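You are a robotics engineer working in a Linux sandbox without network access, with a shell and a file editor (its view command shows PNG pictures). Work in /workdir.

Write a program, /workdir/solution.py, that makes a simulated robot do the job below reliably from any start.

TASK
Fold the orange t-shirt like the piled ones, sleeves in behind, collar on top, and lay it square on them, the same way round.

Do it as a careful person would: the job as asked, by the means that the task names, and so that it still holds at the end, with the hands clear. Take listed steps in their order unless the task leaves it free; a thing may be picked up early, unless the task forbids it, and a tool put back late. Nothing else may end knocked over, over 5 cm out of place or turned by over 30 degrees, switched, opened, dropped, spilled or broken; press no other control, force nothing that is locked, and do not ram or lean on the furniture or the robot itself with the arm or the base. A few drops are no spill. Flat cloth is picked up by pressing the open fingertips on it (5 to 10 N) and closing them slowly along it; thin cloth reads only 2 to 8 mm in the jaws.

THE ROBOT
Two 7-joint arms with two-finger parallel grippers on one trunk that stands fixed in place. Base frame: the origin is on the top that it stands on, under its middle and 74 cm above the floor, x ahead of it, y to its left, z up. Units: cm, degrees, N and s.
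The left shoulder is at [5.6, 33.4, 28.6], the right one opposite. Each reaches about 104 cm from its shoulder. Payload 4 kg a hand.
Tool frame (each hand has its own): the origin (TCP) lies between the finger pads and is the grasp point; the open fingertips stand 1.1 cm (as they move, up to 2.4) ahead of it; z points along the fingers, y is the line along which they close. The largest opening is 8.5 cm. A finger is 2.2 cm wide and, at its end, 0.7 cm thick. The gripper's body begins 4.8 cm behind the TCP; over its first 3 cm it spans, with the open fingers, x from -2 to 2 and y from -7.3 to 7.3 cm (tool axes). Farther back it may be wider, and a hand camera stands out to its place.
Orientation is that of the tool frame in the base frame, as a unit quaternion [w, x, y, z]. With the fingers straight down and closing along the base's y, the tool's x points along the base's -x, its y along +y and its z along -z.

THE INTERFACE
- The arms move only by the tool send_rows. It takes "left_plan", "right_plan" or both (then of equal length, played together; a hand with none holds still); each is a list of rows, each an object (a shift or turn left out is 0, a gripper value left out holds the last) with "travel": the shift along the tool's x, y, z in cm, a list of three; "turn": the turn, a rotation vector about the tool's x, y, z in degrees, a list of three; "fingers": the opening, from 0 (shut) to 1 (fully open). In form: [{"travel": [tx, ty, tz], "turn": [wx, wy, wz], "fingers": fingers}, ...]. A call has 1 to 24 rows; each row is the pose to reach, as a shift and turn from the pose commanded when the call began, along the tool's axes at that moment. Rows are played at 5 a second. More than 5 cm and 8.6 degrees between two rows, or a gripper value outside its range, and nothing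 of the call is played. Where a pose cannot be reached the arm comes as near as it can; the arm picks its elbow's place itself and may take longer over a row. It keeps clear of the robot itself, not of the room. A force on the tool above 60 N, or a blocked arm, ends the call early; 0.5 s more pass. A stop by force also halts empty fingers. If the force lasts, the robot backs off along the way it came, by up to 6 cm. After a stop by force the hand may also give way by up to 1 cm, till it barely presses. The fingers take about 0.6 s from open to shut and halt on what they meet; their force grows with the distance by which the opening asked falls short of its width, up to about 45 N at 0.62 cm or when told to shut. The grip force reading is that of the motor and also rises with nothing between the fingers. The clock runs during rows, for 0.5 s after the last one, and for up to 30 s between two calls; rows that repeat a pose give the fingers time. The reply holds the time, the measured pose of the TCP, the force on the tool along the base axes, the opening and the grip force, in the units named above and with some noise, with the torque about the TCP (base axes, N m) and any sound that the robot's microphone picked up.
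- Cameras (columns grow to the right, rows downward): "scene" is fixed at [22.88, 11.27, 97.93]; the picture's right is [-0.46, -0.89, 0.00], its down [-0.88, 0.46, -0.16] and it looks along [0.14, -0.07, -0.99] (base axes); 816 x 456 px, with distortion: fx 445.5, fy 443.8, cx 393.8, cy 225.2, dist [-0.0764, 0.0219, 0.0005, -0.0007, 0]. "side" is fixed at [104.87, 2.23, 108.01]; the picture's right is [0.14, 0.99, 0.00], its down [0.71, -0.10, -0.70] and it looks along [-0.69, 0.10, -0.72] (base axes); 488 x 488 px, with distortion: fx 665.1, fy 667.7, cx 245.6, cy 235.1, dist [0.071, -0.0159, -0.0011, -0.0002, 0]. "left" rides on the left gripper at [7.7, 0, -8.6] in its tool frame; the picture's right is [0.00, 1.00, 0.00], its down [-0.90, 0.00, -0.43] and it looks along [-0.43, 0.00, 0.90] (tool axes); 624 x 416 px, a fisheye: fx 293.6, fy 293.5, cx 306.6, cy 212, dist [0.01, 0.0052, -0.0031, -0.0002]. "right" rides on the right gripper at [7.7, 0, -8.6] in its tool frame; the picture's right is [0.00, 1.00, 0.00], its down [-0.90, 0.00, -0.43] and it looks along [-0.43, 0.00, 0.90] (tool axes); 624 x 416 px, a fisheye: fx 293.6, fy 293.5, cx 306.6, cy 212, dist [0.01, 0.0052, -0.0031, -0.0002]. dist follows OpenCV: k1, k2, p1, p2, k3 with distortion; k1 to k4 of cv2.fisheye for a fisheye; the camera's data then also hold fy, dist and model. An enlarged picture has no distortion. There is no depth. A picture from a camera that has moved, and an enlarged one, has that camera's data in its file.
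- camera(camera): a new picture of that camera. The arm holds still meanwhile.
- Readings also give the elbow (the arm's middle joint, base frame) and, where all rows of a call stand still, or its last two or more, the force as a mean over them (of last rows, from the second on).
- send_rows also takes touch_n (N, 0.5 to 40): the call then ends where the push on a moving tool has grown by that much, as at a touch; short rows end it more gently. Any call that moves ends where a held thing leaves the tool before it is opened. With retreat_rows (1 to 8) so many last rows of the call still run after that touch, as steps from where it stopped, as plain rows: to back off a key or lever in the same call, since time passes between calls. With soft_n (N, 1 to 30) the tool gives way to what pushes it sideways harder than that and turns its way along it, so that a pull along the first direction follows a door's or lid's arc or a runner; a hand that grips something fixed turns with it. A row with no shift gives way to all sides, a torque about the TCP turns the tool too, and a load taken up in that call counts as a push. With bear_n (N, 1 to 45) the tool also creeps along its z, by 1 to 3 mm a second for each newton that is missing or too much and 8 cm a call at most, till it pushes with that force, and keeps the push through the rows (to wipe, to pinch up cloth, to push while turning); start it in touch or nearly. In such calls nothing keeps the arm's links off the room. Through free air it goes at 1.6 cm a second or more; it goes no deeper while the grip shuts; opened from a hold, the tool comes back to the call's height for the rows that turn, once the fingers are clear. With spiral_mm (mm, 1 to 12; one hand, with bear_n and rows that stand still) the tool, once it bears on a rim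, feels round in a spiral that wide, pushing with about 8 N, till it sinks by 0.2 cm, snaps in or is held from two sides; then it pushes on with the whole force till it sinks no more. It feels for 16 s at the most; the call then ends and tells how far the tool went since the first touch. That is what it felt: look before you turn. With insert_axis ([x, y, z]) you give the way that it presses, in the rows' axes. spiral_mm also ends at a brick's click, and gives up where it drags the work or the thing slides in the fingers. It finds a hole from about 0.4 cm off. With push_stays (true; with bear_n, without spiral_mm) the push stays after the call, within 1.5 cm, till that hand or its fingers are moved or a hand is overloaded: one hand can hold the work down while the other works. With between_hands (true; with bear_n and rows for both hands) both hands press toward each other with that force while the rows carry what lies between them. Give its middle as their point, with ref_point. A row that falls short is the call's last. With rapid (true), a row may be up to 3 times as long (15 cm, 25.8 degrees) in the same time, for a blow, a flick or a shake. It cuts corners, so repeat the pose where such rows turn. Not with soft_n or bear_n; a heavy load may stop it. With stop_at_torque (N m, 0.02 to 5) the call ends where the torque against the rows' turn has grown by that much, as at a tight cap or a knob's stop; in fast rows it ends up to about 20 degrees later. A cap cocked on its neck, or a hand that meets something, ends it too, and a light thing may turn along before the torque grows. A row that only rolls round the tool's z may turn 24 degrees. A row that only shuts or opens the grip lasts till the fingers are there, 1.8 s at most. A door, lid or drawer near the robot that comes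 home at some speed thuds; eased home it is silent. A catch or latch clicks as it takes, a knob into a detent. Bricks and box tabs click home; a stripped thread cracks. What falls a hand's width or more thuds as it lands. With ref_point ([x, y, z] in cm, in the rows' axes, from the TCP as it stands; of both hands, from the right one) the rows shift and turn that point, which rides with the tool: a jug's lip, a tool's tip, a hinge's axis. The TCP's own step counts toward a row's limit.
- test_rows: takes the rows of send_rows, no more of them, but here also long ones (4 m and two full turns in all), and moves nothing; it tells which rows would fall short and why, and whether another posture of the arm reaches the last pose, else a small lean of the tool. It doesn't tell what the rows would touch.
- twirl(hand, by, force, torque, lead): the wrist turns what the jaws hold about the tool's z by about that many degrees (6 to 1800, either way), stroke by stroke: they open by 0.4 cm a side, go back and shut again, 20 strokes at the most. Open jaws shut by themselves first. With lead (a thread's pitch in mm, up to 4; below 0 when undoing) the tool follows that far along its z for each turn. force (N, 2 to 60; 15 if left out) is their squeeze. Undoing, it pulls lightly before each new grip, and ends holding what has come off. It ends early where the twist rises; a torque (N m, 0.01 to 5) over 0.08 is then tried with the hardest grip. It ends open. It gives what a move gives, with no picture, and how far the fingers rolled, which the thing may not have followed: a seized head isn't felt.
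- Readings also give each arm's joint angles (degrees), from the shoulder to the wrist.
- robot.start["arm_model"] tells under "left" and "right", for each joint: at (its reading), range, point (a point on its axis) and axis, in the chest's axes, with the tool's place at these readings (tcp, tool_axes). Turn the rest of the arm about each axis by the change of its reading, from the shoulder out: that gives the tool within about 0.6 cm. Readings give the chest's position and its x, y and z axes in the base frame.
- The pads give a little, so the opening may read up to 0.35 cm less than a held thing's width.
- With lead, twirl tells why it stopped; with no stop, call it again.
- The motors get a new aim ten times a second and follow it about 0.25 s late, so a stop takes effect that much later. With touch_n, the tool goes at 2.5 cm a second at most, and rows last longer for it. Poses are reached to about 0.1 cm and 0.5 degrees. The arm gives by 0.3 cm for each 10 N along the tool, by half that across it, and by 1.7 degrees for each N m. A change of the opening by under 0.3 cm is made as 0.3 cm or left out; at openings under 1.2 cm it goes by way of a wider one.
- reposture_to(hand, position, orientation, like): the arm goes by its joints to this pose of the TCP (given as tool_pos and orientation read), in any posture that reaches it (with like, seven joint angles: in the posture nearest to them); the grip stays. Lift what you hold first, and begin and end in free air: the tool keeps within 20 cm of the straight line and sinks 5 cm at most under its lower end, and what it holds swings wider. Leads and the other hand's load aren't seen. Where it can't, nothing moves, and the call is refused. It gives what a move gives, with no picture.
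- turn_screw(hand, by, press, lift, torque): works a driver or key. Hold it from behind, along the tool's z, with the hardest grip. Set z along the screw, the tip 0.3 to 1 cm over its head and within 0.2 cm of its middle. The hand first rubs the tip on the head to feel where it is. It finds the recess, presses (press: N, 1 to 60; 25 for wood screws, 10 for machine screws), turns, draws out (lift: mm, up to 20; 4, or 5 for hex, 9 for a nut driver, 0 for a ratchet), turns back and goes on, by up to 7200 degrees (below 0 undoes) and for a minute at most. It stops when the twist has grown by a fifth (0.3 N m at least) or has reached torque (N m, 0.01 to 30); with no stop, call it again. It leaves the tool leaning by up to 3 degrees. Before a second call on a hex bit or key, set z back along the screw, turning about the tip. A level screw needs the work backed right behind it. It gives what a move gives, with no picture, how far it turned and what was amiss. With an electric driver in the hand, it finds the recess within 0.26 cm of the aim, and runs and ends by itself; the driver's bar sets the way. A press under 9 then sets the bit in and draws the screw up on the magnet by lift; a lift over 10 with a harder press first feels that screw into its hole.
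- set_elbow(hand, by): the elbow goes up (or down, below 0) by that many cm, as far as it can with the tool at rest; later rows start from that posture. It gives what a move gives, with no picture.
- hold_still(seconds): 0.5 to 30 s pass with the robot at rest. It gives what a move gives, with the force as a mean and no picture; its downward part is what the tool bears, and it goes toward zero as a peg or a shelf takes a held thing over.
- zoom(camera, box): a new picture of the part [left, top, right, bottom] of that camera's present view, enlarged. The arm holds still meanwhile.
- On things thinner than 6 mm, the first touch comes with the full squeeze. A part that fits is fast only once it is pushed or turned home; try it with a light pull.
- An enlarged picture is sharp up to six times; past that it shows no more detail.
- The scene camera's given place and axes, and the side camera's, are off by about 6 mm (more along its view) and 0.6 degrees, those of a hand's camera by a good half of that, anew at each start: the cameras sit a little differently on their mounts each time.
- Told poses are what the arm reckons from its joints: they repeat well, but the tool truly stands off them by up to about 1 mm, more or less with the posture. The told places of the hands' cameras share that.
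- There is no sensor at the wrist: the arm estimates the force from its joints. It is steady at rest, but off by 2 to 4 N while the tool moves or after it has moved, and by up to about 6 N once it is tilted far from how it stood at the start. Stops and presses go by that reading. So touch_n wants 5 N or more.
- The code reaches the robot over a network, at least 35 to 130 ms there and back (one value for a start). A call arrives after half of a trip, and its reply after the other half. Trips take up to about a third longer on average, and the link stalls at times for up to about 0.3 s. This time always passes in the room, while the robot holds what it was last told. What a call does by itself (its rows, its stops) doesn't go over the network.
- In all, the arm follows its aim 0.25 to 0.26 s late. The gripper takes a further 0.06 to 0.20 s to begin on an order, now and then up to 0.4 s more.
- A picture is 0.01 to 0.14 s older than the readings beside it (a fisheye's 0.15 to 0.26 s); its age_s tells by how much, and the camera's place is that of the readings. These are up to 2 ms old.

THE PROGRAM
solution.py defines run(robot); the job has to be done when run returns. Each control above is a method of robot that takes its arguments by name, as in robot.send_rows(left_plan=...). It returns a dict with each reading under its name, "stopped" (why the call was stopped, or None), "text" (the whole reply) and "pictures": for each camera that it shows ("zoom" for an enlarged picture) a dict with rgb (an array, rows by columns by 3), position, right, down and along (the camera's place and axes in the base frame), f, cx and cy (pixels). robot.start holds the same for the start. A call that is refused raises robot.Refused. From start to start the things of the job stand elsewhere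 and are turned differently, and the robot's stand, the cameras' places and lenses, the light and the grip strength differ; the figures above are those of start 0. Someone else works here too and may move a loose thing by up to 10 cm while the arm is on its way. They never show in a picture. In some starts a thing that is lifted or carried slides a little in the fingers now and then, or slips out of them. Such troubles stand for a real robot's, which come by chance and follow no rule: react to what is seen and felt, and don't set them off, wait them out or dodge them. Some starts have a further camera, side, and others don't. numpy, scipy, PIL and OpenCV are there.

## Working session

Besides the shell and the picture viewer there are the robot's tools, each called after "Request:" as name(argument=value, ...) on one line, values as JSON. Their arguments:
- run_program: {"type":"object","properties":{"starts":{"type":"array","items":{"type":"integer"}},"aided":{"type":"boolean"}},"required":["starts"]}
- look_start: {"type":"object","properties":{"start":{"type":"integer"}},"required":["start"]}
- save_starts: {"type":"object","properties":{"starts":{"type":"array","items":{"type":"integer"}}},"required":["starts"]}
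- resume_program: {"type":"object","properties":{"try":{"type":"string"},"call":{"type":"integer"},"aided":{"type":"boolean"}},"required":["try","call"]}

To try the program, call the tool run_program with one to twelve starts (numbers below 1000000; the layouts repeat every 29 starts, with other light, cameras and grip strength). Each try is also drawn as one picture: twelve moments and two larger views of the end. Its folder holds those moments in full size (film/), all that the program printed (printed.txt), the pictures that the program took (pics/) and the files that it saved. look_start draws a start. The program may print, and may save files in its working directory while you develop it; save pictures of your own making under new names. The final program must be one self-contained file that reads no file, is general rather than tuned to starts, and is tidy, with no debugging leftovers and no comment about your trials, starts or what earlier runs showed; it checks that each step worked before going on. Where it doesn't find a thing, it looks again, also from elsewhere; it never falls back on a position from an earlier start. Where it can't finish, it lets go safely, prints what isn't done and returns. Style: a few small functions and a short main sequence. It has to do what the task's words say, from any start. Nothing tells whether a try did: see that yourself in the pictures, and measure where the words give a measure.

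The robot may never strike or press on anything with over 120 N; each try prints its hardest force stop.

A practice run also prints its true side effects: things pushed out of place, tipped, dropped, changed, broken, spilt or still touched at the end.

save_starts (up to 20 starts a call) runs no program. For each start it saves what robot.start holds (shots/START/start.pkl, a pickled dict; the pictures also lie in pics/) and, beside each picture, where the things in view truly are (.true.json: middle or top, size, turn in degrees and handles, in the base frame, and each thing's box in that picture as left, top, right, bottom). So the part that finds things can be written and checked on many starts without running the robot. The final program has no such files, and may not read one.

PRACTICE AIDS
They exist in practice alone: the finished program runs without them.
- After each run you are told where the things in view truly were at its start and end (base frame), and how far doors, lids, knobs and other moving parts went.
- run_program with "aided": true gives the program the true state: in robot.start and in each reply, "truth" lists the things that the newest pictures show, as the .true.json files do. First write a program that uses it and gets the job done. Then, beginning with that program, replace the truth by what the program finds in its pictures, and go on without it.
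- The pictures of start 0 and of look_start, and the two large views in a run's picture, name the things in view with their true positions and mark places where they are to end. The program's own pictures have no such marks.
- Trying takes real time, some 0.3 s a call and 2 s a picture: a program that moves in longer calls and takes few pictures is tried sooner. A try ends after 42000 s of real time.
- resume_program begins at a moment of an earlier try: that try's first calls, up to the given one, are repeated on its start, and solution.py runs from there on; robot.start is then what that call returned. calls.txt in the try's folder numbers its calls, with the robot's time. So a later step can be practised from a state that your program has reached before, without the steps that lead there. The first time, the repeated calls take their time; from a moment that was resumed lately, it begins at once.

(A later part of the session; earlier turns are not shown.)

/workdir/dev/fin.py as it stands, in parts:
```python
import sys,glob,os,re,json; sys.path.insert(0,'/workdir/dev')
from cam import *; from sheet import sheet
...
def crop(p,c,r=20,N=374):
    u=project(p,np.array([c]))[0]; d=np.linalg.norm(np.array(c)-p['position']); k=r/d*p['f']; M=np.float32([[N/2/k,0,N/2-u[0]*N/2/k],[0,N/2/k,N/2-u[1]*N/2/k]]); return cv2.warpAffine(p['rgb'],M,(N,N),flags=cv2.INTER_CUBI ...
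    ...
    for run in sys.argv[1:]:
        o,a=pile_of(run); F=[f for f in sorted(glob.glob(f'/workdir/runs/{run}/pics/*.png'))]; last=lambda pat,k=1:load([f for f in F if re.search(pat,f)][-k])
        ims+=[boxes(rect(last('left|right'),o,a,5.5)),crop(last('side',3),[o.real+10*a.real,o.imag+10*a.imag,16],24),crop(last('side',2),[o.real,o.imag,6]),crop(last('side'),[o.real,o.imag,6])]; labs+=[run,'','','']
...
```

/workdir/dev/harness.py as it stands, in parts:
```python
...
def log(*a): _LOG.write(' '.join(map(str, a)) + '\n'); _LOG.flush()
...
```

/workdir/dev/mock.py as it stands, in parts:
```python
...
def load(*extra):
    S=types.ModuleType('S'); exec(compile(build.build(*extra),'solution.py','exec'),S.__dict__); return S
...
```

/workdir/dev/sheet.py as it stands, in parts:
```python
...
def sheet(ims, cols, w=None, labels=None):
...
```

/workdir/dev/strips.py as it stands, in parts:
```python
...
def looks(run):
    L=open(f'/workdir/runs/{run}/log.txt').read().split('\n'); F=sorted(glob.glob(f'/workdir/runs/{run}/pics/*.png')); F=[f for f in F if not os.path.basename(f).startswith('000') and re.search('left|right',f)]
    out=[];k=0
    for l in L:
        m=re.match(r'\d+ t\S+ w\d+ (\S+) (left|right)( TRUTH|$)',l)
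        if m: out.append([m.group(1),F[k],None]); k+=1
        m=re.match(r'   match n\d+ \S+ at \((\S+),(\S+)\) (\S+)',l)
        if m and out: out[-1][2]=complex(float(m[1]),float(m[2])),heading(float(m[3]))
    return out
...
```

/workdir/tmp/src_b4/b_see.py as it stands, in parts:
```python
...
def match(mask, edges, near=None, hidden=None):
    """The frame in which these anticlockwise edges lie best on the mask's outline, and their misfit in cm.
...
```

View /workdir/tmp/a.png

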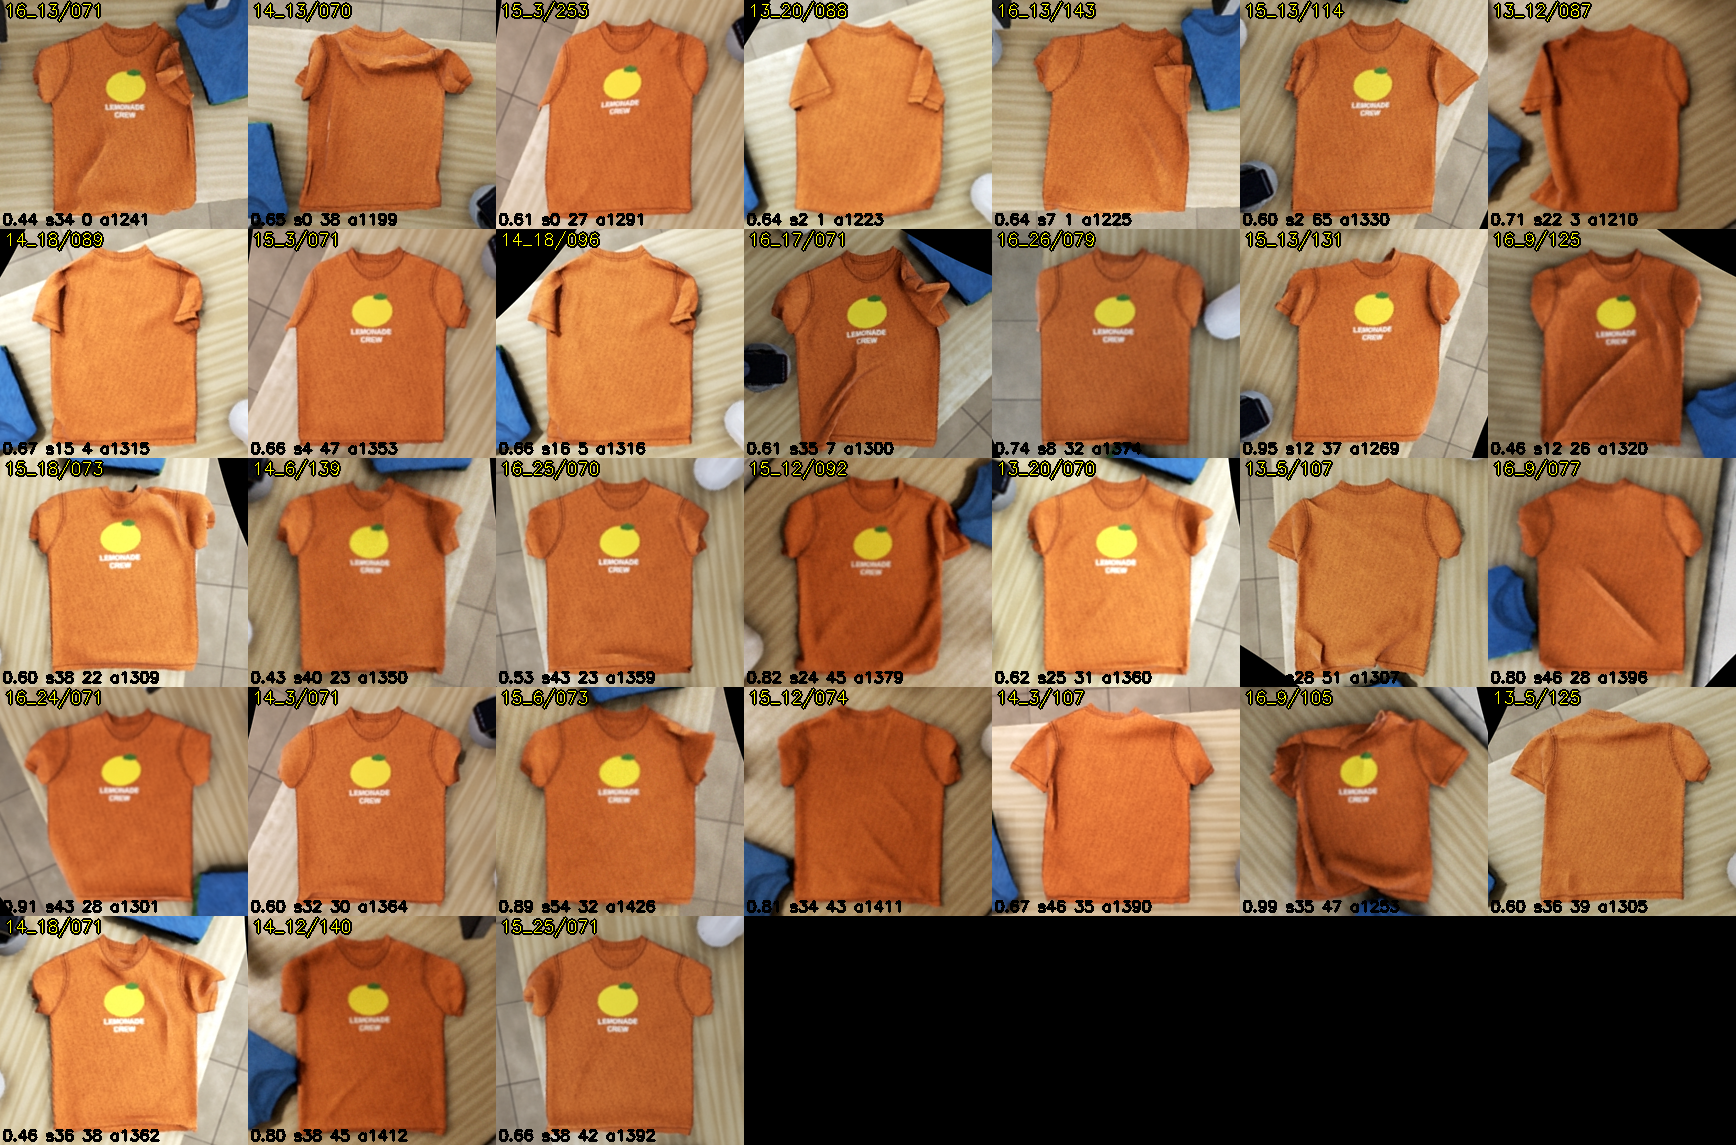

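```bash
cd /workdir; cat > tmp/t13.py <<'E'
"""crops at the pictures taken after calls matching a pattern"""
import sys,re,glob,os; sys.path.insert(0,'/workdir/dev')
from fin import *
pat=sys.argv[1]; ims=[];labs=[]
for run in sys.argv[2:]:
    F=[f for f in sorted(glob.glob(f'/workdir/runs/{run}/pics/*.png')) if not os.path.basename(f).startswith('000')]; k=0; pos=None
    for l in open(f'/workdir/runs/{run}/log.txt'):
        m=re.match(r'\d+ t\S+ w\d+ (\S+) (left|right|scene|side)( TRUTH|$)',l.rstrip())
        if m:
            f=F[k]; k+=1
            if pos is not None and m[2] in ('scene','side'): ims.append(crop(load(f),[pos[0],pos[1],pos[2]*.3],27,270)); labs.append(run[4:].replace('start','')+' '+os.path.basename(f)[:-4])
        elif re.match(r'\d+ t',l):
            P=[eval(x) for x in re.findall(r'\| [lr] (\[[^]]*\])',l)]; pos=np.mean(P,0) if re.search(pat,l.split()[3]) and P else None
cv2.imwrite('/workdir/tmp/a.png',sheet(ims,6,None,labs))
E
python3 tmp/t13.py 'spread/hang' 016_start9 016_start17 016_start24 016_start25 016_start26 015_start6 015_start18 015_start3
```

```text
(no output)
```

View /workdir/tmp/a.png

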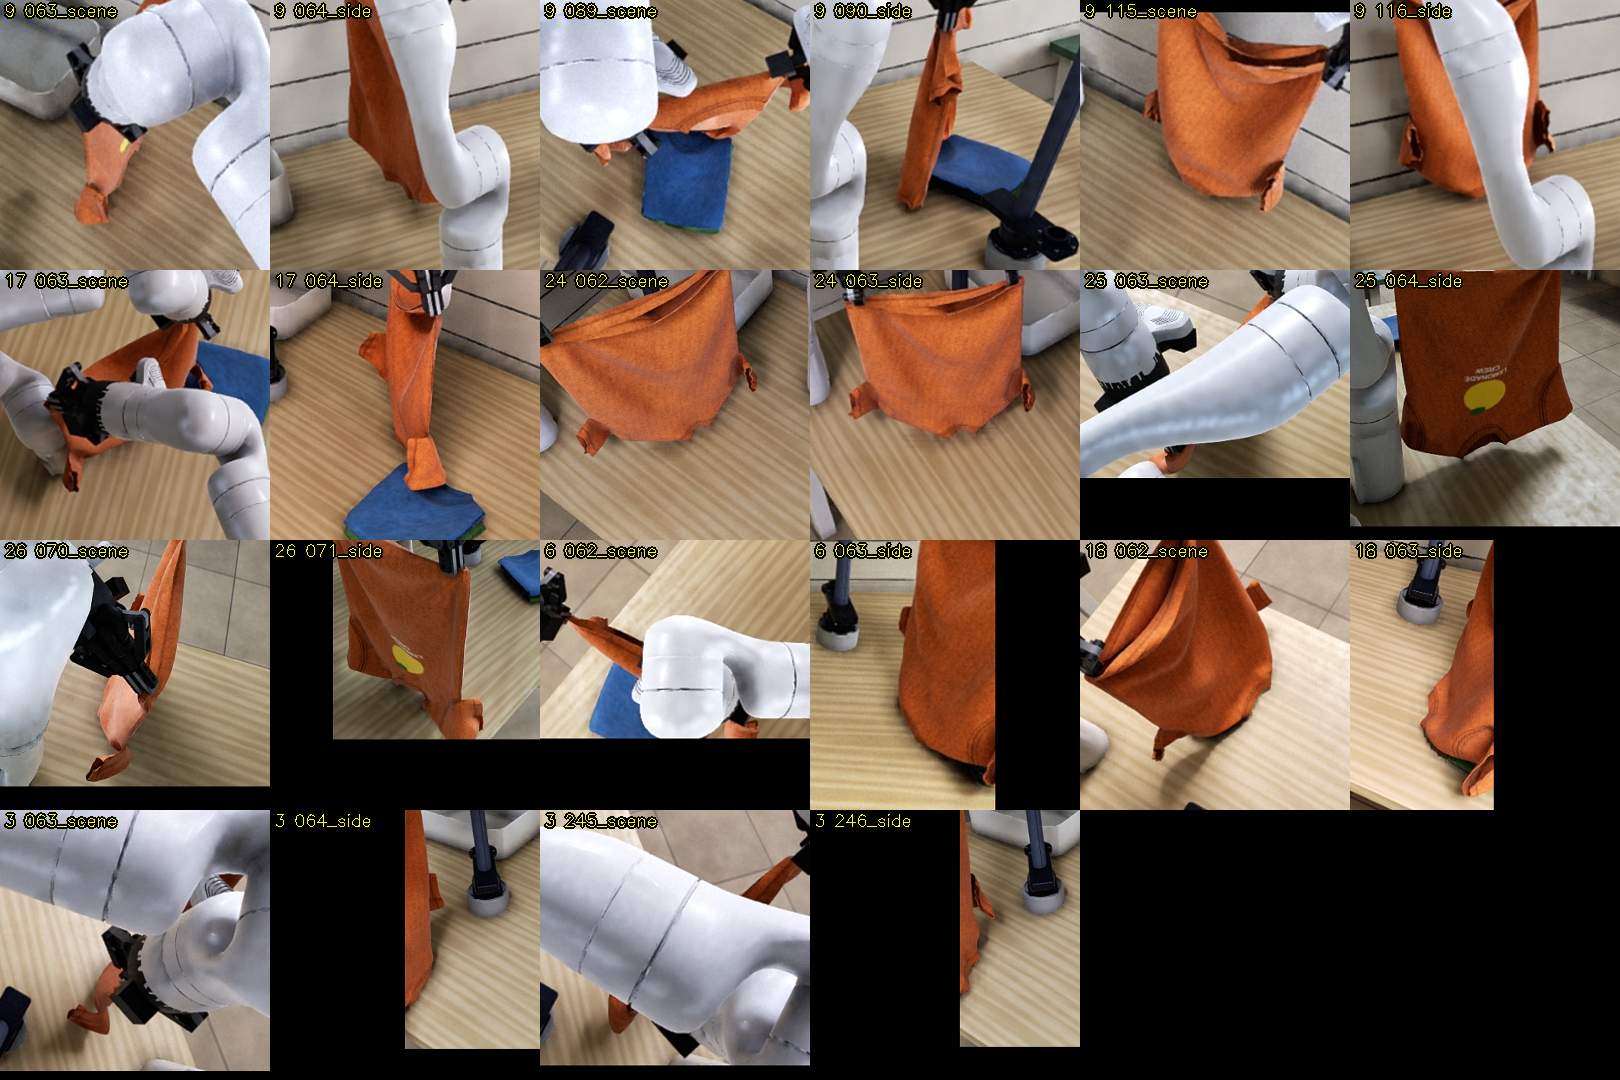

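```bash
cd /workdir; for r in runs/01[56]_*; do echo -n "$r: "; awk '/tuck_sides\/look_for_shirt/{t=1} /^[0-9]/&&!/tuck_sides/&&!/look_at/&&!/look_for/{t=0} /lay_flat\/look_for/{t=0} t&&/^   match/{printf "%s ",$3}' $r/log.txt; echo; done; grep -H "PRINT" runs/01*/log.txt | sed 's/runs.//;s/.log.txt: *PRINT//' | grep -v "wall\|lies folded" | head -40
```

```text
runs/015_start12: 0.80 0.95 0.89 
runs/015_start13: 
runs/015_start18: 0.66 0.56 0.61 
runs/015_start25: 0.61 0.56 0.57 
runs/015_start3: 0.59 0.51 0.73 0.51 
runs/015_start6: 0.83 0.88 0.86 
runs/016_start13: 
runs/016_start17: 0.59 0.59 0.77 0.91 0.96 
runs/016_start24: 0.95 0.34 0.38 
runs/016_start25: 0.51 0.47 0.35 
runs/016_start26: 0.70 0.68 0.72 
runs/016_start9: 0.38 0.60 0.71 
015_start12 off by 2.5
015_start13 the shirt has been moved
015_start13 the shirt is not in the fingers
015_start18 off by 3.0
015_start25 a hand was held up
015_start3 a hand was held up
015_start6 off by 3.1
```

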